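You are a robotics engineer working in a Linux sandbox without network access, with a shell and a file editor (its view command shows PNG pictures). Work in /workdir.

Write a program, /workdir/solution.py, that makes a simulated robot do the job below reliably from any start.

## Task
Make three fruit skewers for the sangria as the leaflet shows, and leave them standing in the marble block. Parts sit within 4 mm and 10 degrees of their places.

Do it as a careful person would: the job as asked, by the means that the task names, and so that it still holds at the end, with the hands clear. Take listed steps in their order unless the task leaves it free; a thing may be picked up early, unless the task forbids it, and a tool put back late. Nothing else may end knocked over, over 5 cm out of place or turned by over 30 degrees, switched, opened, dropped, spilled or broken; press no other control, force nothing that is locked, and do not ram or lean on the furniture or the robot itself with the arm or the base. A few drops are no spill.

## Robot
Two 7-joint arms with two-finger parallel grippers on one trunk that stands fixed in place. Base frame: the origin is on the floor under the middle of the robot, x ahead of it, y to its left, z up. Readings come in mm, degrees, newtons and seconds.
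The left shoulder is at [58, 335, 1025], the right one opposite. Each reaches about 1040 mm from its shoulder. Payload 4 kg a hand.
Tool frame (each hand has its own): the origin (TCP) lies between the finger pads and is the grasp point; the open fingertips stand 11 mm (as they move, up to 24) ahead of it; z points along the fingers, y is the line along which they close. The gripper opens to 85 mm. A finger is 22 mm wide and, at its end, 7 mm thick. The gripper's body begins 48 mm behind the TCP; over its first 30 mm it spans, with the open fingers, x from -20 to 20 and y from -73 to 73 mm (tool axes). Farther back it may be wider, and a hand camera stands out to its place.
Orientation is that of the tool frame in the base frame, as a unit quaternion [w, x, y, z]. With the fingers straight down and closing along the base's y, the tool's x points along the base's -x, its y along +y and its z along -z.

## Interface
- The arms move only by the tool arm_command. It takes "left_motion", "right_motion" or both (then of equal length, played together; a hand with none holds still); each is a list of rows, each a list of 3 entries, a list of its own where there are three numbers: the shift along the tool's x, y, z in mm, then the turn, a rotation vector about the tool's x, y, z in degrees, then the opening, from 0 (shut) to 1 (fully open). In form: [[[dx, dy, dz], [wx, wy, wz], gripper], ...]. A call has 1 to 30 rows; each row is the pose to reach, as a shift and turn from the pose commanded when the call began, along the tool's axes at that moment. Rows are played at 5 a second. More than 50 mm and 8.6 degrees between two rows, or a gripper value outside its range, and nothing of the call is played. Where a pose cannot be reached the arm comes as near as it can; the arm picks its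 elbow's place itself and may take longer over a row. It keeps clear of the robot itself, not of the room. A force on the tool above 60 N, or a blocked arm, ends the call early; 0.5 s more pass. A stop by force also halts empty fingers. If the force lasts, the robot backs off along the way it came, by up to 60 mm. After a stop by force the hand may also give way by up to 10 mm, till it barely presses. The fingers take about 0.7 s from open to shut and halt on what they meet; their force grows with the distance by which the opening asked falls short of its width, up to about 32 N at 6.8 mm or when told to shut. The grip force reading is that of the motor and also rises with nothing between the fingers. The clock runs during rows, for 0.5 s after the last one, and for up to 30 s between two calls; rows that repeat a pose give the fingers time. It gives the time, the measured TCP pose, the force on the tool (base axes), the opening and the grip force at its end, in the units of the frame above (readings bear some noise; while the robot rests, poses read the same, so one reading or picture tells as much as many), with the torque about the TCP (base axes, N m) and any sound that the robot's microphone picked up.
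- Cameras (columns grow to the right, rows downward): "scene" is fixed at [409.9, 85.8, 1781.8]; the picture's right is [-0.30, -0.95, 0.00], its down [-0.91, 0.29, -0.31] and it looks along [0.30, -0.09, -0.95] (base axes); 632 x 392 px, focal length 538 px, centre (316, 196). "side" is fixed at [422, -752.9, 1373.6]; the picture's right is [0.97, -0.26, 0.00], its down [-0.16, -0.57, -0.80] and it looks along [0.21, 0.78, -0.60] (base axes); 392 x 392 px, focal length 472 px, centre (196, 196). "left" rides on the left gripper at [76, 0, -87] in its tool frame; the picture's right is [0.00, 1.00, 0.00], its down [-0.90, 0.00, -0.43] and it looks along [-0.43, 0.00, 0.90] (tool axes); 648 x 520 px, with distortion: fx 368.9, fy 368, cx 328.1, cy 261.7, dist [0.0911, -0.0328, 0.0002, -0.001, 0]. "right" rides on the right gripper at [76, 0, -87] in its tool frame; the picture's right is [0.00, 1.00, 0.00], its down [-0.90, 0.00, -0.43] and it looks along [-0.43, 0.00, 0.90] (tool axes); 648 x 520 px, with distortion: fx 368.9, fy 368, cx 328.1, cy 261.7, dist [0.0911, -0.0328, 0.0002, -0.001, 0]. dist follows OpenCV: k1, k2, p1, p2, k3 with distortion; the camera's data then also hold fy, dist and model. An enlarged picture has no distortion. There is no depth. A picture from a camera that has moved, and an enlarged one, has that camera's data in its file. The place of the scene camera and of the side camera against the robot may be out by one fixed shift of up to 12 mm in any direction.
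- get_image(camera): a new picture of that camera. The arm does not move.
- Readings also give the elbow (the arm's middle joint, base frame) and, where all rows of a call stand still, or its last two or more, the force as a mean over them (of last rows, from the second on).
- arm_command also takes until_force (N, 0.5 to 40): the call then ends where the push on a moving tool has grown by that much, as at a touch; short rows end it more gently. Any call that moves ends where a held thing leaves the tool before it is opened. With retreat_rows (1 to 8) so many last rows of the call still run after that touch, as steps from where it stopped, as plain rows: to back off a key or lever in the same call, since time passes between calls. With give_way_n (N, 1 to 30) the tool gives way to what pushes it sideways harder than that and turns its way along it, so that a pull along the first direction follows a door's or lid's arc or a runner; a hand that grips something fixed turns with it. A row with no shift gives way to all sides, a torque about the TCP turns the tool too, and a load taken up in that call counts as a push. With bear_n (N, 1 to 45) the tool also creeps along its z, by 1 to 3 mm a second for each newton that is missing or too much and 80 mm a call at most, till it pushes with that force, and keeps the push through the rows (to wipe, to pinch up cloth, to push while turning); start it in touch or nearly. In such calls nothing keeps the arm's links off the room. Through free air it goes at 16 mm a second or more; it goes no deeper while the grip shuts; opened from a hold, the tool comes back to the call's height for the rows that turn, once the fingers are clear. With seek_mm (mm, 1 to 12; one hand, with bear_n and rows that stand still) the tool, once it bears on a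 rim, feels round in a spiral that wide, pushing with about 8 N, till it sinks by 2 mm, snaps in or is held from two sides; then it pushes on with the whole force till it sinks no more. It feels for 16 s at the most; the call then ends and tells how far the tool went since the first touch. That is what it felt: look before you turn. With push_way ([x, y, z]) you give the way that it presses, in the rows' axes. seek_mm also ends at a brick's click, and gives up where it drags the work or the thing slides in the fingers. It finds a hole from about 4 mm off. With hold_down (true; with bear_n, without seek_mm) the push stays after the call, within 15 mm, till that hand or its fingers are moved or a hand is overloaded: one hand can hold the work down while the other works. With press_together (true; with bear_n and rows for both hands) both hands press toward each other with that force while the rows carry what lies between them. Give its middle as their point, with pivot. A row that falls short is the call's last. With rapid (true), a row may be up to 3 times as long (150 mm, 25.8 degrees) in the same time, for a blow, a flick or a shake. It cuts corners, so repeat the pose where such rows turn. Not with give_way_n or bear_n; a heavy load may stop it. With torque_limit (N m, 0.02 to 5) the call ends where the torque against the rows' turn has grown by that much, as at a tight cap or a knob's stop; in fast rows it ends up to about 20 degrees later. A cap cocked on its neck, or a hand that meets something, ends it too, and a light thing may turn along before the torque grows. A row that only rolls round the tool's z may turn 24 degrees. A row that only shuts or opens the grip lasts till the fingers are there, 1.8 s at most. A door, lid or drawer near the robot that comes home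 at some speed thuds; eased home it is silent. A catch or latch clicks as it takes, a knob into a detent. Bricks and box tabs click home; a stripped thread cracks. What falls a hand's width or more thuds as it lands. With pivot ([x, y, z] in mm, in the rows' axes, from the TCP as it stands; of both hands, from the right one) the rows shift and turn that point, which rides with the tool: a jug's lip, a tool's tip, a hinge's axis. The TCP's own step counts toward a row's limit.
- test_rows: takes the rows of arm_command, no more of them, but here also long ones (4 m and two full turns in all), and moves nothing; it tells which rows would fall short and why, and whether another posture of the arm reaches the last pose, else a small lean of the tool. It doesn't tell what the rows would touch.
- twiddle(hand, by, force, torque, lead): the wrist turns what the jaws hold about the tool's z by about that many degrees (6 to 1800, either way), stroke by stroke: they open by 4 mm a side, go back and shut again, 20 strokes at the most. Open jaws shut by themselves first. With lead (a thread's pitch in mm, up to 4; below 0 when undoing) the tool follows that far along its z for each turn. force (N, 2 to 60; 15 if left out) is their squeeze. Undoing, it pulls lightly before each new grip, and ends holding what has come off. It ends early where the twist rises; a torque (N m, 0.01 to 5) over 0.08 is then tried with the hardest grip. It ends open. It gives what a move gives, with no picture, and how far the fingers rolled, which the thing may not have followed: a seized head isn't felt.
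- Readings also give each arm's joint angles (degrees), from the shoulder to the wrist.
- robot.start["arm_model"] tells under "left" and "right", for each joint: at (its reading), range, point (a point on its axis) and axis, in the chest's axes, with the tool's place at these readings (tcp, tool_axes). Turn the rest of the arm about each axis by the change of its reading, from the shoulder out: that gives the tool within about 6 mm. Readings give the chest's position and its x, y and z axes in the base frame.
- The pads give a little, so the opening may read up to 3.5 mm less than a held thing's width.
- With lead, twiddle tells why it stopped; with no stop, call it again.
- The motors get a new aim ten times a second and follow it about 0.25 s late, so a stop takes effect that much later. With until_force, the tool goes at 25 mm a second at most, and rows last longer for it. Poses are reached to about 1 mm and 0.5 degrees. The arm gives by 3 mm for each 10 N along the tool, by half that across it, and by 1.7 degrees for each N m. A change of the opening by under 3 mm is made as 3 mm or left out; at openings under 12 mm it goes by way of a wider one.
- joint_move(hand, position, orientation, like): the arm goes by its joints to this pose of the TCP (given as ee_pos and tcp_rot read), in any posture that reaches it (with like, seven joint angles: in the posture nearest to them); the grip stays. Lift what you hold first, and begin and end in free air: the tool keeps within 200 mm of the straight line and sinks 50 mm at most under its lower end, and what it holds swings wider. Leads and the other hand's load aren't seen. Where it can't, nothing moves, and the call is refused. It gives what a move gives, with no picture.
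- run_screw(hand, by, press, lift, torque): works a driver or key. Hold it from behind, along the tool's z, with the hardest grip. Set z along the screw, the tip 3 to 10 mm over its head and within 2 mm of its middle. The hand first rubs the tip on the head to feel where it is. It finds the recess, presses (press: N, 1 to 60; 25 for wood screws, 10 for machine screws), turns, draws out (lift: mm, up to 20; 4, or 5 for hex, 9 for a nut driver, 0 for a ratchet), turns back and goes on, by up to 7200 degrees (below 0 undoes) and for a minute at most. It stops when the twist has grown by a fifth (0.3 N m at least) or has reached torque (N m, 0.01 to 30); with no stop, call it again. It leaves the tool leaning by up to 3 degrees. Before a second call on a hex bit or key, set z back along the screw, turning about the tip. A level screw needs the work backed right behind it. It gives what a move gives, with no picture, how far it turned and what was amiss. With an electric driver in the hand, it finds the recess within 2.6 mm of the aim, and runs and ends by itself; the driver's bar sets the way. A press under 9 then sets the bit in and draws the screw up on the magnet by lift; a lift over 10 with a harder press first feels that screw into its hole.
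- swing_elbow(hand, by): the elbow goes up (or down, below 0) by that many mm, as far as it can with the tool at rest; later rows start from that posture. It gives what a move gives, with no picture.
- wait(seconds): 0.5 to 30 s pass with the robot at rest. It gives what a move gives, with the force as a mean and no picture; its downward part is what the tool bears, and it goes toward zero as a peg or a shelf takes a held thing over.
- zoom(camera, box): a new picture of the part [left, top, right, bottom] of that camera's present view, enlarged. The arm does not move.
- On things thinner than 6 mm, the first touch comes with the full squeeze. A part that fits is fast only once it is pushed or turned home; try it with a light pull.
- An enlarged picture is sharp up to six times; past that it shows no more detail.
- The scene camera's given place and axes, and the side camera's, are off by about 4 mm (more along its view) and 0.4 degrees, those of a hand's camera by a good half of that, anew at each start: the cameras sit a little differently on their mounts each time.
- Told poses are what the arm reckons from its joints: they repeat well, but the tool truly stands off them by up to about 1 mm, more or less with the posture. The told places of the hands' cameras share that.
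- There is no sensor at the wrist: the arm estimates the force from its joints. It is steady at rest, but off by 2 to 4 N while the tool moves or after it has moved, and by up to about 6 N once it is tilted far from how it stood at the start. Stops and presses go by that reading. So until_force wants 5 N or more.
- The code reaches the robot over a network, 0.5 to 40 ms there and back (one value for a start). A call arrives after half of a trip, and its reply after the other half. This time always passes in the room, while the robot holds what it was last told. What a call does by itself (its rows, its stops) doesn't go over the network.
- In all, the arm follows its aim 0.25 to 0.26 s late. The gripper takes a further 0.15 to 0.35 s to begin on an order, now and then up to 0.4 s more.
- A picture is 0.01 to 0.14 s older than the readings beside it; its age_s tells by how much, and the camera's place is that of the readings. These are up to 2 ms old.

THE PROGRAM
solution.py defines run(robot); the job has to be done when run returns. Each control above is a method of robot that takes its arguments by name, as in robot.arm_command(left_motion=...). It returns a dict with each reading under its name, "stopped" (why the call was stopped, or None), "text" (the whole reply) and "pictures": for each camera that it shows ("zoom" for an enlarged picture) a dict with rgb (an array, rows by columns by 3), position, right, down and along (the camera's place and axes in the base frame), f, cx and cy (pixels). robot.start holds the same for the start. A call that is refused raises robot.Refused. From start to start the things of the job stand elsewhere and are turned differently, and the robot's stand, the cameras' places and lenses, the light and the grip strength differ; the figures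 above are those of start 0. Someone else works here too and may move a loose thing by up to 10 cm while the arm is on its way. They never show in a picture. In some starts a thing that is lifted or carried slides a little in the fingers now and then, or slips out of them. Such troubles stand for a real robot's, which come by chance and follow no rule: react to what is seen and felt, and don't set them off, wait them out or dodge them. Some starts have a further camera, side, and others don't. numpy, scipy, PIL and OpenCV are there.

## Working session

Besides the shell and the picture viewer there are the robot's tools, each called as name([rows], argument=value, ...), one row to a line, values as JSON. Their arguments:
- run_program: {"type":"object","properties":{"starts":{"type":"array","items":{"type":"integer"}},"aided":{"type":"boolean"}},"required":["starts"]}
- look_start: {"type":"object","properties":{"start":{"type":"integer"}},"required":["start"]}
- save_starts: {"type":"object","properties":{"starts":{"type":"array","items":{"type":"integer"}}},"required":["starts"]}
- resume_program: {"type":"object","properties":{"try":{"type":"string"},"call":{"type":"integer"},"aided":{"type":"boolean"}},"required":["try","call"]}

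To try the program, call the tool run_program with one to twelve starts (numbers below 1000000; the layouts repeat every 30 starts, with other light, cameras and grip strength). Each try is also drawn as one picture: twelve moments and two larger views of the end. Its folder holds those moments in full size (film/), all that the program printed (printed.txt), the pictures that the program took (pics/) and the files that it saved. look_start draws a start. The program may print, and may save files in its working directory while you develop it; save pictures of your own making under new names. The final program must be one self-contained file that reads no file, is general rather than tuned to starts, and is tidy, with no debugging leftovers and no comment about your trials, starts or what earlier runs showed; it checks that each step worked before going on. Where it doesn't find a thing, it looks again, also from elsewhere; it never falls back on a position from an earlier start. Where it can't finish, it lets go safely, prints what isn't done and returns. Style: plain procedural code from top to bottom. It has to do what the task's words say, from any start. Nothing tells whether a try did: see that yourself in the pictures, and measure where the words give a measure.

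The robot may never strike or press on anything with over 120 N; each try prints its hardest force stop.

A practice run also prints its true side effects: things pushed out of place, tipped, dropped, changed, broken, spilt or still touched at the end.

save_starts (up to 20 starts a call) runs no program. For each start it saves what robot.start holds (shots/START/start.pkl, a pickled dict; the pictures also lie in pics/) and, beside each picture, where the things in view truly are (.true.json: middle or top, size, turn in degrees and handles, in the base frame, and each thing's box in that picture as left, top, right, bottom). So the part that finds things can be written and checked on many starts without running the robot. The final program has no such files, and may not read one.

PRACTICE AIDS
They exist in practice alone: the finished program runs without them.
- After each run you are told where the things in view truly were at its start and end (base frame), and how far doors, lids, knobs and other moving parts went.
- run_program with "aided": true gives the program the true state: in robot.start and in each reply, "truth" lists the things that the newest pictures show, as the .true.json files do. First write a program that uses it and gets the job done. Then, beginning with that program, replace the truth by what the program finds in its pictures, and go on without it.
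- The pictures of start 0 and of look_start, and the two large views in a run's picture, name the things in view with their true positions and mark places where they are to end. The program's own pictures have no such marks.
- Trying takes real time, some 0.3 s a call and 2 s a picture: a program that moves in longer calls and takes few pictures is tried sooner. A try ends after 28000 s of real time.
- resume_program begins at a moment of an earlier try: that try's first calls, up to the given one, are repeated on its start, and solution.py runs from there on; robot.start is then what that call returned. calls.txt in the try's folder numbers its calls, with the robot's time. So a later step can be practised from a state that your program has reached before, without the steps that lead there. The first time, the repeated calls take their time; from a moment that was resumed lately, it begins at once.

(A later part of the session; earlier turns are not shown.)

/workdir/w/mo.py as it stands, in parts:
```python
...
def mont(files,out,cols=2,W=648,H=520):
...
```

```bash
cd /workdir; d=$(ls -d runs/* | tail -1); cut -c1-330 $d/printed.txt | head -120
```

```text
l 5.3 [ 560.  280. 1000.] 0 26 err [ 0.2 -0.4  0.7] q [  4.  14.  -5. 106.   8.  36. -14.] el [ 158.  329. 1434.] F [1.4, -0.1, -1.4] op 85.2 0.0  
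r 10.8 [ 560. -280. 1000.] 0 26 err [0.  0.1 0.1] q [ -2.  14. -12. 106.  11.  36. -16.] el [ 159. -340. 1434.] F [-1.3, -2.5, 0.7] op 85.2 0.0  
l 12.0 [ 520.  380. 1000.] 0 30 err [-0.4  0.1  0.5] q [-15.   7.  -6. 117.  -8.  27.  16.] el [ 105.  348. 1443.] F [2.3, -0.6, -2.0] op 85.2 0.1  
r 13.2 [ 520. -380. 1000.] 0 30 err [-0.3  0.2 -0.4] q [-23.   7. -15. 117.  -7.  26.  14.] el [ 105. -355. 1442.] F [-1.0, -0.7, 1.0] op 85.2 0.1  
l 16.5 [576.  13. 839.] -96 -22 err [ 0.3 -0.1 -0.3] q [ 35.  62. -16.  48.  32.  87.  45.] el [ 367.  122. 1223.] F [0.4, 1.7, 0.8] op 33.6 0.0  
l 17.3 [576.  13. 839.] -96 -22 err [-0.2 -0.5 -0.3] q [ 35.  62. -16.  48.  32.  86.  45.] el [ 367.  123. 1225.] F [0.8, 0.8, 0.4] op 33.6 0.1  
l 20.7 [576.  13. 769.] -96 -22 err [-0.2 -0.2 -0.7] q [ 35.  67. -15.  51.  32.  80.  43.] el [ 379.  113. 1192.] F [1.7, 0.6, 1.1] op 33.6 0.0  
l 22.1 [576.  13. 769.] -96 -22 err [-0.5 -0.3  0.4] q [ 35.  67. -15.  51.  32.  80.  43.] el [ 379.  113. 1193.] F [1.1, 1.3, 0.0] op 16.1 31.9  
l 23.5 [576.  13. 839.] -96 -22 err [-0.4 -0.3  0. ] q [ 35.  62. -16.  48.  31.  87.  46.] el [ 366.  122. 1225.] F [0.6, 0.6, 0.1] op 16.1 31.5  
l 27.6 [677.  74. 838.] 7 68 err [-0.   1.4  1.2] q [ 67.  63.  39. 108. -50. -32. -12.] el [ 216.  -14. 1210.] F [1.6, 0.8, -1.7] op 16.1 31.7  
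{'name': 'bamboo skewer', 'centre': [698.0, 77.0, 864.0], 'size': [16.0, 16.0, 165.0], 'yaw': 7.0, 'tilt': 0, 'foot_top_z': [781.0, 946.0]}
l 28.8 [725.  79. 860.] 7 68 err [0.1 0.1 0.4] q [ 62.  63.  41. 101. -48. -27.  -9.] el [ 241.    1. 1215.] F [1.1, 0.7, -3.1] op 16.1 31.9  
l 30.0 [725.  79. 839.] 7 68 err [-0.6 -0.1 -0.1] q [ 62.  65.  40. 101. -48. -29. -10.] el [ 248.   -4. 1199.] F [1.9, -0.7, -3.0] op 16.1 31.7  
{'name': 'bamboo skewer', 'centre': [746.0, 82.0, 864.0], 'size': [16.0, 16.0, 165.0], 'yaw': 7.0, 'tilt': 0, 'foot_top_z': [781.0, 946.0]} [746.49419121  82.41859983 778.        ]
l 32.8 [725.  79. 795.] 7 68 err [ 0.5 -0.3 20.9] q [ 61.  68.  38. 100. -48. -30. -12.] el [ 256.   -8. 1181.] F [1.8, 0.2, -1.7] op 16.1 32.3 stopped in row 11 (left hand): the force on the tool changed by as much as was asked; the commanded pose now lies on the row's line, as far along as the tool got ["stopped in row 11 (lef
{'name': 'bamboo skewer', 'centre': [747.0, 82.0, 841.0], 'size': [16.0, 16.0, 165.0], 'yaw': 7.0, 'tilt': 0, 'foot_top_z': [758.0, 923.0]}
l 34.0 [726.  79. 816.] 7 68 err [-0.1  0.1  0. ] q [ 61.  68.  38. 100. -48. -30. -12.] el [ 256.   -8. 1181.] F [1.8, 0.3, -2.3] op 34.1 0.1  
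l 35.3 [670.  72. 849.] 7 68 err [-0.5  0.6 -0.2] q [ 68.  62.  39. 109. -51. -32. -11.] el [ 208.  -13. 1219.] F [2.7, -0.5, -3.3] op 34.1 0.1  
{'name': 'bamboo skewer', 'centre': [747.0, 82.0, 840.0], 'size': [16.0, 16.0, 165.0], 'yaw': 7.0, 'tilt': 0, 'foot_top_z': [758.0, 923.0]}
l 37.0 [631.  68. 929.] 7 40 err [-0.4  0.5 -0.2] q [ 76.  49.  66.  99. -46.  26.  -4.] el [ 148.   22. 1297.] F [1.9, -0.2, -3.4] op 34.1 0.1  
l 39.3 [ 520.  380. 1000.] 0 30 err [-1.4  0.8  0.4] q [ 46.  10.  64. 119. -33.  31.  40.] el [ 119.  282. 1439.] F [1.3, -1.8, -1.9] op 34.1 0.0  
r 42.7 [632. -66. 839.] 95 -22 err [-1.1  0.8  0.1] q [ 29.  65. -17.  42.  33.  88.  52.] el [ 395. -152. 1207.] F [0.0, -0.5, 1.1] op 33.6 0.0  
r 43.5 [632. -66. 839.] 95 -22 err [-1.6  0.9  0.5] q [ 29.  64. -17.  43.  33.  88.  52.] el [ 395. -153. 1209.] F [-1.1, -0.2, 1.8] op 33.6 0.0  
r 46.9 [632. -66. 769.] 95 -22 err [-0.9  1.   0.4] q [ 29.  69. -16.  45.  34.  81.  49.] el [ 407. -146. 1177.] F [-0.1, -1.6, 3.1] op 33.6 0.1  
r 48.3 [632. -66. 769.] 95 -22 err [-0.9  1.   0.4] q [ 29.  69. -16.  45.  34.  81.  49.] el [ 407. -146. 1177.] F [0.0, -1.6, 3.3] op 16.1 32.1  
r 49.7 [632. -66. 839.] 95 -22 err [-0.9  1.2  0.3] q [ 29.  64. -16.  42.  33.  88.  52.] el [ 394. -152. 1208.] F [-1.4, -0.3, 1.4] op 16.1 31.4  
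r 54.2 [687.  -4. 838.] 7 68 err [-0.4  1.3  1. ] q [ 55.  59.  21. 106. -35. -44.  -6.] el [ 273.  -39. 1242.] F [-2.5, -4.5, 1.4] op 16.1 31.9  
{'name': 'bamboo skewer', 'centre': [707.0, 0.0, 863.0], 'size': [16.0, 16.0, 165.0], 'yaw': 7.0, 'tilt': 1, 'foot_top_z': [781.0, 946.0]}
r 56.0 [735.   3. 861.] 7 68 err [-1.9  1.4  0.1] q [ 52.  58.  23.  98. -35. -36.  -2.] el [ 286.  -52. 1245.] F [-4.0, -4.5, 1.3] op 16.1 32.0  
r 57.9 [735.   3. 840.] 7 68 err [-0.7  1.1  1.2] q [ 51.  60.  22.  98. -35. -38.  -3.] el [ 294.  -47. 1230.] F [-3.7, -3.3, 0.5] op 16.1 31.9  
{'name': 'bamboo skewer', 'centre': [755.0, 6.0, 866.0], 'size': [16.0, 16.0, 165.0], 'yaw': 7.0, 'tilt': 1, 'foot_top_z': [783.0, 948.0]} [756.   5. 778.]
r 59.7 [735.   3. 796.] 7 68 err [ 0.2 -0.1 35.6] q [ 51.  62.  22.  97. -35. -39.  -4.] el [ 297.  -42. 1220.] F [-1.6, -5.6, 0.5] op 16.1 31.9 stopped in row 6 (right hand): the force on the tool changed by as much as was asked; the commanded pose now lies on the row's line, as far along as the tool got ["stopped in row 6 (rig
r 78.7 [735.   3. 832.] 7 69 err [  1.5  -2.9 -16.6] q [ 48.  64.  19.  98. -28. -43.  -8.] el [ 318.  -54. 1210.] F [-5.3, 4.1, 9.1] op 16.1 32.0  ['the right tool went since the first touch: [1.6, -2.9, -0.8]']
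{'name': 'bamboo skewer', 'centre': [758.0, 3.0, 841.0], 'size': [16.0, 16.0, 165.0], 'yaw': 10.0, 'tilt': 2, 'foot_top_z': [758.0, 923.0]}
r 80.4 [736.   0. 815.] 10 69 err [ 0.4 -8.8 -8.6] q [ 48.  64.  20.  98. -29. -43.  -7.] el [ 319.  -52. 1206.] F [-4.3, -0.5, 2.6] op 34.3 1.6  
r 81.7 [682. -17. 839.] 9 68 err [ 0.4 -1.3  0.3] q [ 51.  58.  19. 109. -30. -47.  -8.] el [ 287.  -56. 1249.] F [-3.1, -3.9, 1.5] op 34.1 0.2  
{'name': 'bamboo skewer', 'centre': [757.0, 5.0, 840.0], 'size': [16.0, 16.0, 165.0], 'yaw': 7.0, 'tilt': 0, 'foot_top_z': [758.0, 923.0]}
r 83.5 [642. -22. 919.] 9 40 err [ 1.1 -0.6 -0.2] q [ 62.  40.  42.  98. -38.  14.   7.] el [ 196.  -89. 1342.] F [-1.9, -3.2, 0.2] op 34.1 0.1  
r 86.0 [ 520. -380. 1000.] 0 30 err [-1.2  1.2  1.4] q [ 33.   7.  47. 118. -24.  29.  30.] el [ 111. -306. 1442.] F [-1.0, -1.9, 0.6] op 34.1 0.0  
l 89.9 [671.  13. 839.] -88 -22 err [-10.3  25.8  10.5] q [ 33.  79.  38.   2. -22. 110.  54.] el [ 411.  110. 1099.] F [1.3, 0.8, -0.1] op 34.1 0.1  ['left hand out of reach, approached as far as the arm can: row 13 (row 13: joint 4 at its end (1 is at the shoulder); short by 30.0 mm and 7.0 degrees)']
l 91.1 [671.  13. 839.] -88 -22 err [-10.2  23.8  10. ] q [ 33.  80.  38.   2. -22. 110.  54.] el [ 411.  110. 1098.] F [0.9, 0.1, 0.0] op 34.1 0.1  ['left hand out of reach, approached as far as the arm can: row 1 (row 1: joint 4 at its end (1 is at the shoulder); short by 28.0 mm and 6.0 degrees)']
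l 93.2 [671.  13. 769.] -82 -18 err [-8.4 16.8 53. ] q [ 34.  82.  43.   2. -27. 108.  53.] el [ 411.  105. 1082.] F [0.6, -0.1, 1.4] op 34.1 0.0  ['left hand out of reach, approached as far as the arm can: row 4 (row 4: joint 4 at its end (1 is at the shoulder); short by 10.0 mm and 0.0 degrees)']
l 94.7 [663.  30. 822.] -83 -18 err [-1.5  1.1 -0.1] q [ 33.  82.  42.   2. -28. 108.  54.] el [ 412.  106. 1082.] F [1.5, 0.0, 0.2] op 0.0 25.7  
l 95.9 [671.  13. 839.] -83 -18 err [ -9.7  17.7 -16.1] q [ 33.  82.  42.   2. -28. 108.  54.] el [ 412.  106. 1083.] F [2.5, 0.5, -0.8] op 0.0 26.1  ['left hand out of reach, approached as far as the arm can: row 1 (row 1: joint 4 at its end (1 is at the shoulder); short by 13.0 mm and 0.0 degrees)']
l 99.9 [696. -81. 838.] 7 68 err [0.3 0.6 0.1] q [ 58.  65.  12.  79. -86. -46.  38.] el [ 265.    9. 1203.] F [2.6, -0.1, -3.0] op 0.0 26.1  
{'name': 'bamboo skewer', 'centre': [757.0, 5.0, 840.0], 'size': [16.0, 16.0, 165.0], 'yaw': 7.0, 'tilt': 0, 'foot_top_z': [758.0, 923.0]}
l 100.7 [696. -94. 846.] 7 68 err [0.4 0.  0.2] q [ 58.  65.  11.  76. -88. -47.  42.] el [ 264.    8. 1204.] F [1.3, 0.3, -4.5] op 0.0 25.7  
l 101.9 [696. -94. 825.] 7 68 err [ 0.2 -0.2  0. ] q [ 58.  67.  12.  76. -87. -47.  39.] el [ 267.    2. 1188.] F [3.4, -0.4, -1.8] op 0.0 25.6  
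{'name': 'bamboo skewer', 'centre': [672.0, -12.0, 748.0], 'size': [16.0, 16.0, 165.0], 'yaw': 92.0, 'tilt': 90, 'foot_top_z': [740.0, 756.0]} [765.50580879 -72.41859983 778.        ]
l 105.5 [696. -94. 781.] 7 68 err [ 0.4 -0.2 -0.6] q [ 59.  72.  12.  74. -86. -47.  36.] el [ 274.   -9. 1152.] F [2.2, -1.5, -2.1] op 0.0 25.4  
{'name': 'bamboo skewer', 'centre': [672.0, -12.0, 748.0], 'size': [16.0, 16.0, 165.0], 'yaw': 92.0, 'tilt': 90, 'foot_top_z': [740.0, 756.0]}
l 106.7 [696. -94. 781.] 7 68 err [ 0.4 -0.2 -0.7] q [ 59.  72.  12.  74. -86. -47.  36.] el [ 274.   -9. 1152.] F [2.2, -1.5, -2.1] op 34.1 0.1  
l 108.2 [ 641. -101.  813.] 7 68 err [ 0.2 -0.5  0.1] q [ 63.  66.  11.  82. -87. -51.  34.] el [ 238.  -12. 1193.] F [2.2, -0.2, -2.7] op 34.1 0.0  
{'name': 'bamboo skewer', 'centre': [672.0, -12.0, 748.0], 'size': [16.0, 16.0, 165.0], 'yaw': 92.0, 'tilt': 90, 'foot_top_z': [740.0, 756.0]}
l 109.6 [ 602. -105.  893.] 7 40 err [ 0.1 -0.6  0.1] q [  42.   50.  -21.   75. -113.  -56.   80.] el [ 302.  117. 1296.] F [2.6, -1.3, -1.5] op 34.1 0.1  
l 113.0 [ 520.  380. 1000.] 0 30 err [ 0.   0.  -0.7] q [ -56.   13.  -54.  116. -164.  -27.  173.] el [ 102.  406. 1437.] F [1.9, -2.4, -1.8] op 34.1 0.1  
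[array([747.,  82., 840.]), array([757.,   5., 840.]), array([757.,   5., 840.])]
r 115.2 [ 769. -240.  834.] 0 40 err [-0.1 -2.   1. ] q [ 20.  48.  17.  91. -56.   5.  40.] el [ 357. -225. 1304.] F [-2.1, -3.4, 0.6] op 73.9 0.0  
r 116.0 [ 769. -240.  834.] 0 40 err [-0.5 -1.1  0.4] q [ 20.  48.  17.  91. -56.   4.  41.] el [ 358. -227. 1304.] F [-2.2, -3.5, 0.5] op 73.9 0.1  
r 119.3 [ 769. -240.  774.] 0 40 err [-0.4 -1.2  1. ] q [ 10.  54.  -1.  91. -58.  -9.  50.] el [ 397. -279. 1272.] F [-2.4, -3.5, 1.3] op 73.9 0.0  
r 121.1 [ 769. -240.  774.] 0 40 err [-0.4 -0.8  1.4] q [  9.  54.  -1.  92. -58.  -9.  50.] el [ 397. -280. 1272.] F [-2.3, -3.2, 1.6] op 50.9 31.9  
{'name': 'orange wheel', 'centre': [774.0, -241.0, 755.0], 'size': [51.0, 54.0, 12.0], 'yaw': 46.0, 'tilt': 0, 'foot_top_z': [749.0, 761.0]}
r 122.3 [ 769. -240.  824.] 0 40 err [-0.4 -0.6  0.8] q [ 19.  49.  15.  92. -63.   2.  49.] el [ 363. -232. 1299.] F [-1.5, -2.5, -0.1] op 50.9 31.9  
r 125.2 [677.  72. 961.] 7 40 err [ 1.5 -0.6 -0.5] q [ 71.  54.  64.  75. -46.  39.  -4.] el [ 179.   -5. 1264.] F [-1.6, -3.0, -0.4] op 50.9 31.9  
{'name': 'orange wheel', 'centre': [684.0, 73.0, 940.0], 'size': [51.0, 54.0, 12.0], 'yaw': 53.0, 'tilt': 0, 'foot_top_z': [934.0, 946.0]}
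r 127.4 [742.  80. 955.] 7 40 err [0.8 0.1 0.3] q [ 62.  60.  63.  60. -47.  45.  -6.] el [ 240.   -8. 1227.] F [-2.5, -3.0, 0.0] op 50.9 31.7  
{'name': 'orange wheel', 'centre': [748.0, 81.0, 935.0], 'size': [51.0, 54.0, 12.0], 'yaw': 53.0, 'tilt': 0, 'foot_top_z': [929.0, 941.0]} [747.  82. 840.]
r 132.6 [742.  80. 842.] 7 40 err [ 1.1 -0.2  2.5] q [ 62.  67.  57.  66. -53.  32.  -2.] el [ 251.   10. 1182.] F [-2.6, -2.0, 4.2] op 50.9 31.1  
r 134.2 [742.  80. 842.] 7 40 err [ 1.1 -0.9 -0.4] q [ 62.  68.  57.  66. -52.  33.  -3.] el [ 252.   11. 1180.] F [-1.8, -3.2, 0.8] op 66.5 0.1  
r 136.3 [713.  77. 877.] 7 40 err [ 1.5 -0.7 -1.2] q [ 66.  63.  58.  72. -51.  33.  -2.] el [ 223.   10. 1213.] F [-2.0, -2.3, 0.7] op 66.5 0.1  
{'name': 'orange wheel', 'centre': [748.0, 81.0, 824.0], 'size': [51.0, 54.0, 12.0], 'yaw': 53.0, 'tilt': 0, 'foot_top_z': [818.0, 830.0]}
r 137.4 [663.  71. 917.] 7 40 err [ 1.5 -1.1 -0.7] q [ 73.  57.  62.  81. -50.  33.  -1.] el [ 172.    6. 1252.] F [-1.0, -3.3, 1.0] op 66.5 0.0  
r 140.3 [ 520. -380. 1000.] 0 30 err [-1.  -0.7  0.9] q [ 50.  11.  69. 119. -36.  32.  42.] el [ 121. -272. 1437.] F [-0.8, -2.2, 1.2] op 66.5 0.0  
r 143.2 [ 593. -255.  834.] 0 40 err [0.1 0.2 0.7] q [  50.   46.   54.  128. -132.   32.  108.] el [ 262.  -99. 1313.] F [-2.0, -2.9, 1.5] op 74.4 0.0  
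r 144.0 [ 593. -255.  834.] 0 40 err [-0.3 -0.8  0.4] q [  50.   46.   54.  128. -132.   32.  108.] el [ 263.  -99. 1312.] F [-1.7, -3.2, 1.7] op 74.4 0.0  
r 147.0 [ 593. -255.  774.] 0 40 err [-0.6 -1.2  0.3] q [  49.   58.   53.  128. -142.   41.  111.] el [ 301.  -64. 1244.] F [-1.5, -3.3, 1.5] op 74.4 0.1  
r 148.8 [ 593. -255.  774.] 0 40 err [-0.7 -1.1  0.6] q [  49.   58.   53.  128. -142.   41.  111.] el [ 301.  -64. 1245.] F [-1.6, -3.4, 1.5] op 51.1 31.3  
{'name': 'orange wheel', 'centre': [598.0, -256.0, 755.0], 'size': [51.0, 54.0, 12.0], 'yaw': -6.0, 'tilt': 0, 'foot_top_z': [749.0, 761.0]}
r 150.0 [ 593. -255.  824.] 0 40 err [-0.5 -0.4  0.3] q [  50.   48.   55.  128. -134.   34.  108.] el [ 269.  -90. 1300.] F [-1.9, -3.3, -0.2] op 51.1 31.4  
r 152.3 [687.  -5. 960.] 7 40 err [ 1.2 -0.9 -0.6] q [  31.   38.   -6.   84. -133.  -30.  116.] el [ 283. -202. 1358.] F [-1.9, -2.9, 1.3] op 51.1 31.4  
{'name': 'orange wheel', 'centre': [694.0, -5.0, 940.0], 'size': [51.0, 54.0, 12.0], 'yaw': 1.0, 'tilt': 0, 'foot_top_z': [934.0, 946.0]}
r 153.9 [751.   3. 954.] 7 40 err [ 1.2 -0.9 -0.6] q [  27.   46.  -10.   69. -137.  -36.  126.] el [ 331. -198. 1319.] F [-1.9, -2.8, 0.8] op 51.1 30.9  
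{'name': 'orange wheel', 'centre': [759.0, 3.0, 934.0], 'size': [51.0, 54.0, 12.0], 'yaw': 1.0, 'tilt': 0, 'foot_top_z': [927.0, 940.0]} [757.   5. 840.]
r 159.1 [751.   3. 841.] 7 40 err [ 1.3 -0.1  2.9] q [  32.   53.   -1.   75. -130.  -22.  113.] el [ 350. -157. 1276.] F [-3.7, -1.5, 4.7] op 51.1 32.0  
r 160.8 [753.   3. 844.] 7 40 err [ 0.4 -1.2 -4.1] q [  32.   54.   -0.   75. -130.  -21.  112.] el [ 351. -157. 1274.] F [-1.0, -3.1, -0.7] op 66.5 0.1  
r 161.9 [724.  -1. 875.] 7 40 err [-0.7  0.3  0.8] q [  33.   48.   -1.   81. -129.  -23.  110.] el [ 325. -166. 1308.] F [-1.6, -2.1, 1.6] op 66.5 0.1  
{'name': 'orange wheel', 'centre': [758.0, 4.0, 824.0], 'size': [51.0, 54.0, 12.0], 'yaw': 1.0, 'tilt': 0, 'foot_top_z': [818.0, 830.0]}
r 163.1 [675.  -7. 915.] 7 40 err [ 0.  -0.2  0.2] q [  36.   40.    1.   89. -130.  -23.  110.] el [ 280. -177. 1349.] F [-2.0, -2.0, 1.5] op 66.5 0.0  
r 166.0 [ 520. -380. 1000.] 0 30 err [ 0.4 -1.5 -0.1] q [ -53.   12.  -50.  116. -167.  -27.  177.] el [ 102. -399. 1438.] F [-2.1, -2.1, 0.2] op 66.5 0.0  
r 167.8 [ 690. -342.  834.] 0 40 err [ 0.2 -0.1 -1.2] q [   5.   41.   10.  109. -144.   12.  142.] el [ 336. -310. 1342.] F [-2.0, -3.0, 0.1] op 74.4 0.0  
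r 168.6 [ 690. -342.  834.] 0 40 err [ 0.4  0.1 -0.8] q [   6.   41.   11.  110. -144.   12.  142.] el [ 336. -308. 1342.] F [-2.1, -2.9, 1.2] op 74.4 0.1  
r 171.6 [ 690. -342.  774.] 0 40 err [ 0.2  0.3 -0.8] q [  11.   50.   18.  110. -148.   22.  142.] el [ 377. -276. 1296.] F [-2.8, -3.1, 1.2] op 74.4 0.0  
r 173.4 [ 690. -342.  774.] 0 40 err [ 0.1  0.1 -0.3] q [  11.   50.   18.  110. -148.   22.  142.] el [ 377. -276. 1297.] F [-2.9, -2.9, 1.1] op 49.7 31.1  
{'name': 'orange wheel', 'centre': [696.0, -342.0, 755.0], 'size': [51.0, 54.0, 12.0], 'yaw': -20.0, 'tilt': 0, 'foot_top_z': [749.0, 761.0]}
r 174.8 [ 690. -342.  824.] 0 40 err [ 0.3 -0.2 -0.2] q [   7.   42.   13.  110. -143.   14.  141.] el [ 343. -300. 1335.] F [-2.2, -3.2, 0.8] op 49.7 32.2  
r 177.2 [687.  -3. 959.] 7 40 err [-0.7 -0.8  0.4] q [  40.   37.    8.   84. -150.  -25.  129.] el [ 259. -170. 1359.] F [-1.8, -2.8, 0.5] op 49.7 31.0  
{'name': 'orange wheel', 'centre': [693.0, -3.0, 941.0], 'size': [51.0, 54.0, 12.0], 'yaw': -13.0, 'tilt': 0, 'foot_top_z': [935.0, 947.0]}
r 179.4 [752.   4. 953.] 7 40 err [-0.3 -1.   0.8] q [  33.   45.    2.   70. -151.  -31.  135.] el [ 312. -174. 1323.] F [-2.9, -3.8, 0.1] op 49.7 31.3  
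{'name': 'orange wheel', 'centre': [758.0, 4.0, 935.0], 'size': [51.0, 54.0, 12.0], 'yaw': -13.0, 'tilt': 0, 'foot_top_z': [929.0, 941.0]} [757.   5. 840.]
r 184.7 [752.   4. 840.] 7 40 err [-0.5  1.  14.7] q [  36.   52.    8.   75. -146.  -19.  125.] el [ 333. -138. 1281.] F [-2.6, -4.1, 1.2] op 49.7 31.1 stopped in row 23 (right hand): the force on the tool changed by as much as was asked; the commanded pose now lies on the row's line, as far along as the tool got ["stopped in r
r 185.9 [752.   6. 855.] 7 40 err [-0.2 -1.   0. ] q [  36.   52.    8.   75. -146.  -19.  125.] el [ 333. -139. 1282.] F [-2.0, -3.7, 0.2] op 66.5 0.1  
r 187.1 [723.   2. 890.] 7 40 err [-1.3 -0.8 -0.1] q [  38.   46.    8.   81. -145.  -20.  123.] el [ 305. -148. 1315.] F [-2.3, -2.8, 0.4] op 66.5 0.1  
{'name': 'orange wheel', 'centre': [757.0, 6.0, 836.0], 'size': [51.0, 54.0, 12.0], 'yaw': -13.0, 'tilt': 0, 'foot_top_z': [830.0, 842.0]}
r 188.9 [673.  -4. 930.] 7 40 err [ 0.7 -1.6 -0.3] q [  41.   38.    9.   88. -145.  -21.  122.] el [ 261. -162. 1354.] F [-2.2, -3.1, 0.8] op 66.5 0.0  
r 192.0 [ 520. -380. 1000.] 0 30 err [ 1.1 -1.5 -0.3] q [ -53.   12.  -50.  116. -168.  -27.  177.] el [ 102. -398. 1438.] F [-0.8, -1.8, 0.7] op 66.5 0.0  
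l 194.2 [596. 325. 830.] 0 40 err [-0.4 -0.9 -0.4] q [  20.   37.   26.  128. -150.   26.  144.] el [ 304.  248. 1358.] F [1.0, 0.8, -0.4] op 50.9 0.0  
l 195.0 [596. 325. 830.] 0 40 err [-0.7 -0.5 -0.8] q [  20.   37.   26.  128. -150.   26.  144.] el [ 304.  248. 1358.] F [0.4, 0.2, -0.3] op 50.9 0.1  
l 198.0 [596. 325. 770.] 0 40 err [-0.2 -0.8  1.7] q [  23.   49.   30.  129. -154.   39.  143.] el [ 357.  213. 1299.] F [-0.3, -1.0, 5.0] op 51.1 1.0  
l 199.6 [596. 325. 770.] 0 40 err [ 0.6 -0.4  4.1] q [  23.   49.   30.  129. -154.   39.  143.] el [ 356.  213. 1300.] F [1.0, 2.1, 7.4] op 28.3 31.9  
{'name': 'melon ball', 'centre': [605.0, 324.0, 761.0], 'size': [29.0, 31.0, 25.0], 'yaw': 152.0, 'tilt': 0, 'foot_top_z': [749.0, 774.0]}
l 200.8 [596. 325. 820.] 0 40 err [-0.5 -0.4 -5.3] q [  23.   41.   31.  129. -148.   31.  140.] el [ 319.  228. 1341.] F [0.9, -0.1, -3.3] op 28.3 31.8  
l 202.8 [675.  73. 960.] 7 40 err [0.2 0.3 0.4] q [  46.   36.   21.   89. -153.  -28.  119.] el [ 234.  155. 1366.] F [1.0, -0.1, -1.6] op 28.3 32.0  
{'name': 'melon ball', 'centre': [684.0, 74.0, 948.0], 'size': [29.0, 31.0, 25.0], 'yaw': 159.0, 'tilt': 0, 'foot_top_z': [936.0, 961.0]}
l 204.3 [739.  81. 954.] 7 40 err [0.9 1.3 0.4] q [  36.   42.   13.   78. -153.  -31.  124.] el [ 288.  168. 1339.] F [1.8, 0.5, -0.7] op 28.3 31.4  
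{'name': 'melon ball', 'centre': [749.0, 83.0, 942.0], 'size': [29.0, 31.0, 25.0], 'yaw': 159.0, 'tilt': 0, 'foot_top_z': [929.0, 954.0]} [747.  82. 840.]
l 209.1 [739.  81. 853.] 7 40 err [1.2 0.7 2.1] q [  39.   50.   17.   83. -146.  -19.  112.] el [ 315.  132. 1295.] F [0.6, 0.5, 1.9] op 28.3 31.9  
l 210.3 [739.  81. 853.] 7 40 err [1.  0.3 0.8] q [  39.   50.   17.   83. -146.  -19.  112.] el [ 315.  131. 1294.] F [1.6, -1.6, 0.6] op 43.2 0.1  
l 211.4 [711.  77. 887.] 7 40 err [0.6 0.7 0.6] q [  41.   44.   17.   87. -145.  -21.  111.] el [ 286.  139. 1324.] F [3.4, 0.1, -2.3] op 43.2 0.1  
{'name': 'melon ball', 'centre': [748.0, 81.0, 842.0], 'size': [29.0, 31.0, 25.0], 'yaw': 160.0, 'tilt': 0, 'foot_top_z': [830.0, 855.0]}
l 212.4 [661.  71. 927.] 7 40 err [1.2 0.7 1.2] q [  47.   37.   20.   93. -144.  -24.  109.] el [ 238.  147. 1359.] F [1.2, -2.0, -3.0] op 43.2 0.1  
```

```bash
cd /workdir; cat > w/lg.py <<'E'
import sys,glob,pickle,cv2,numpy as np
sys.path.insert(0,'/workdir/w'); from mo import mont
def load(n): return pickle.load(open(glob.glob(f'/workdir/runs/{int(n):03d}_*')[0]+'/log.pkl','rb'))
if __name__=='__main__':
    L=load(sys.argv[1])
    if len(sys.argv)==2: print([(i,e['cam'][0],e['tag']) for i,e in enumerate(L)]); sys.exit()
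    cols=int(sys.argv[2]); ims=[]
    for a in sys.argv[3:]:
        for i in ([int(a)] if a.isdigit() else [i for i,e in enumerate(L) if e['tag']==a]):
            im=np.ascontiguousarray(L[i]['pic']['rgb'][:,:,::-1]); im=np.clip(im*1.35,0,255).astype('uint8')
            cv2.putText(im,f"{i} {L[i]['tag']}",(4,24),0,0.8,(0,255,255),2); ims.append(im)
    W=min(648,1700//cols); mont(ims,'/workdir/w/o.png',cols,W,W*520//648)
E
python3 w/lg.py 6; python3 w/lg.py 6 3 3 4 5 6 7 8 9 10 11; cp w/o.png w/o1.png; python3 w/lg.py 6 4 fprez; cp w/o.png w/o2.png;  python3 w/lg.py 6 4 fabove
```

```text
[(0, 'l', 'survey'), (1, 'r', 'survey'), (2, 'l', 'skhover'), (3, 'l', 'skhover'), (4, 'l', 'skdown'), (5, 'l', 'skheld'), (6, 'l', 'skpre'), (7, 'l', 'skabove'), (8, 'l', 'skmouth'), (9, 'l', 'skmouthz'), (10, 'l', 'skin'), (11, 'l', 'skout'), (12, 'r', 'skhover'), (13, 'r', 'skhover'), (14, 'r', 'skdown'), (15, 'r', 'skheld'), (16, 'r', 'skpre'), (17, 'r', 'skabove'), (18, 'r', 'skmouth'), (19, 'r', 'skmouthz'), (20, 'r', 'skin'), (21, 'r', 'skout'), (22, 'l', 'skhover'), (23, 'l', 'skhover'), (24, 'l', 'skdown'), (25, 'l', 'skheld'), (26, 'l', 'skpre'), (27, 'l', 'skabove'), (28, 'l', 'skmouth'), (29, 'l', 'skmouthz'), (30, 'l', 'skin'), (31, 'l', 'skout'), (32, 's', ''), (33, 'r', 'fhover'), (34, 'r', 'fhover'), (35, 'r', 'fheld'), (36, 'r', 'fpre'), (37, 'r', 'fprez'), (38, 'r', 'fabove'), (39, 'r', 'fout'), (40, 'r', 'fhover'), (41, 'r', 'fhover'), (42, 'r', 'fheld'), (43, 'r', 'fpre'), (44, 'r', 'fprez'), (45, 'r', 'fabove'), (46, 'r', 'fout'), (47, 'r', 'fhover'), (48, 'r', 'fhover'), (49, 'r', 'fheld'), (50, 'r', 'fpre'), (51, 'r', 'fprez'), (52, 'r', 'fabove'), (53, 'r', 'fout'), (54, 'l', 'fhover'), (55, 'l', 'fhover'), (56, 'l', 'fheld'), (57, 'l', 'fpre'), (58, 'l', 'fprez'),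 (59, 'l', 'fabove'), (60, 'l', 'fout'), (61, 'l', 'fhover'), (62, 'l', 'fhover'), (63, 'l', 'fheld'), (64, 'l', 'fpre'), (65, 'l', 'fprez'), (66, 'l', 'fabove'), (67, 'l', 'fout'), (68, 'l', 'fhover'), (69, 'l', 'fhover'), (70, 'l', 'fheld'), (71, 'l', 'fpre'), (72, 'l', 'fprez'), (73, 'l', 'fabove'), (74, 'l', 'fout'), (75, 'l', 'fhover'), (76, 'l', 'fhover'), (77, 'l', 'fheld'), (78, 'l', 'fpre'), (79, 'l', 'fprez'), (80, 'l', 'fabove'), (81, 'l', 'fout'), (82, 'l', 'fhover'), (83, 'l', 'fhover'), (84, 'l', 'fheld'), (85, 'l', 'fpre'), (86, 'l', 'fprez'), (87, 'l', 'fabove'), (88, 'l', 'fout'), (89, 'r', 'fhover'), (90, 'r', 'fhover'), (91, 'r', 'fheld'), (92, 'r', 'fpre'), (93, 'r', 'fprez'), (94, 'r', 'fabove'), (95, 'r', 'fout'), (96, 'l', 'fhover'), (97, 'l', 'fhover'), (98, 'l', 'fheld'), (99, 'l', 'fpre'), (100, 'l', 'fprez'), (101, 'l', 'fabove'), (102, 'l', 'fout'), (103, 'r', 'fhover'), (104, 'r', 'fhover'), (105, 'r', 'fheld'), (106, 'r', 'fpre'), (107, 'r', 'fprez'), (108, 'r', 'fabove'), (109, 'r', 'fout'), (110, 'r', 'fhover'), (111, 'r', 'fhover'), (112, 'r', 'fheld'), (113, 'r', 'fpre'), (114, 'r', 'fprez'), (115, 'r', 'fabove'), (116, 'r', 'fout')]
```

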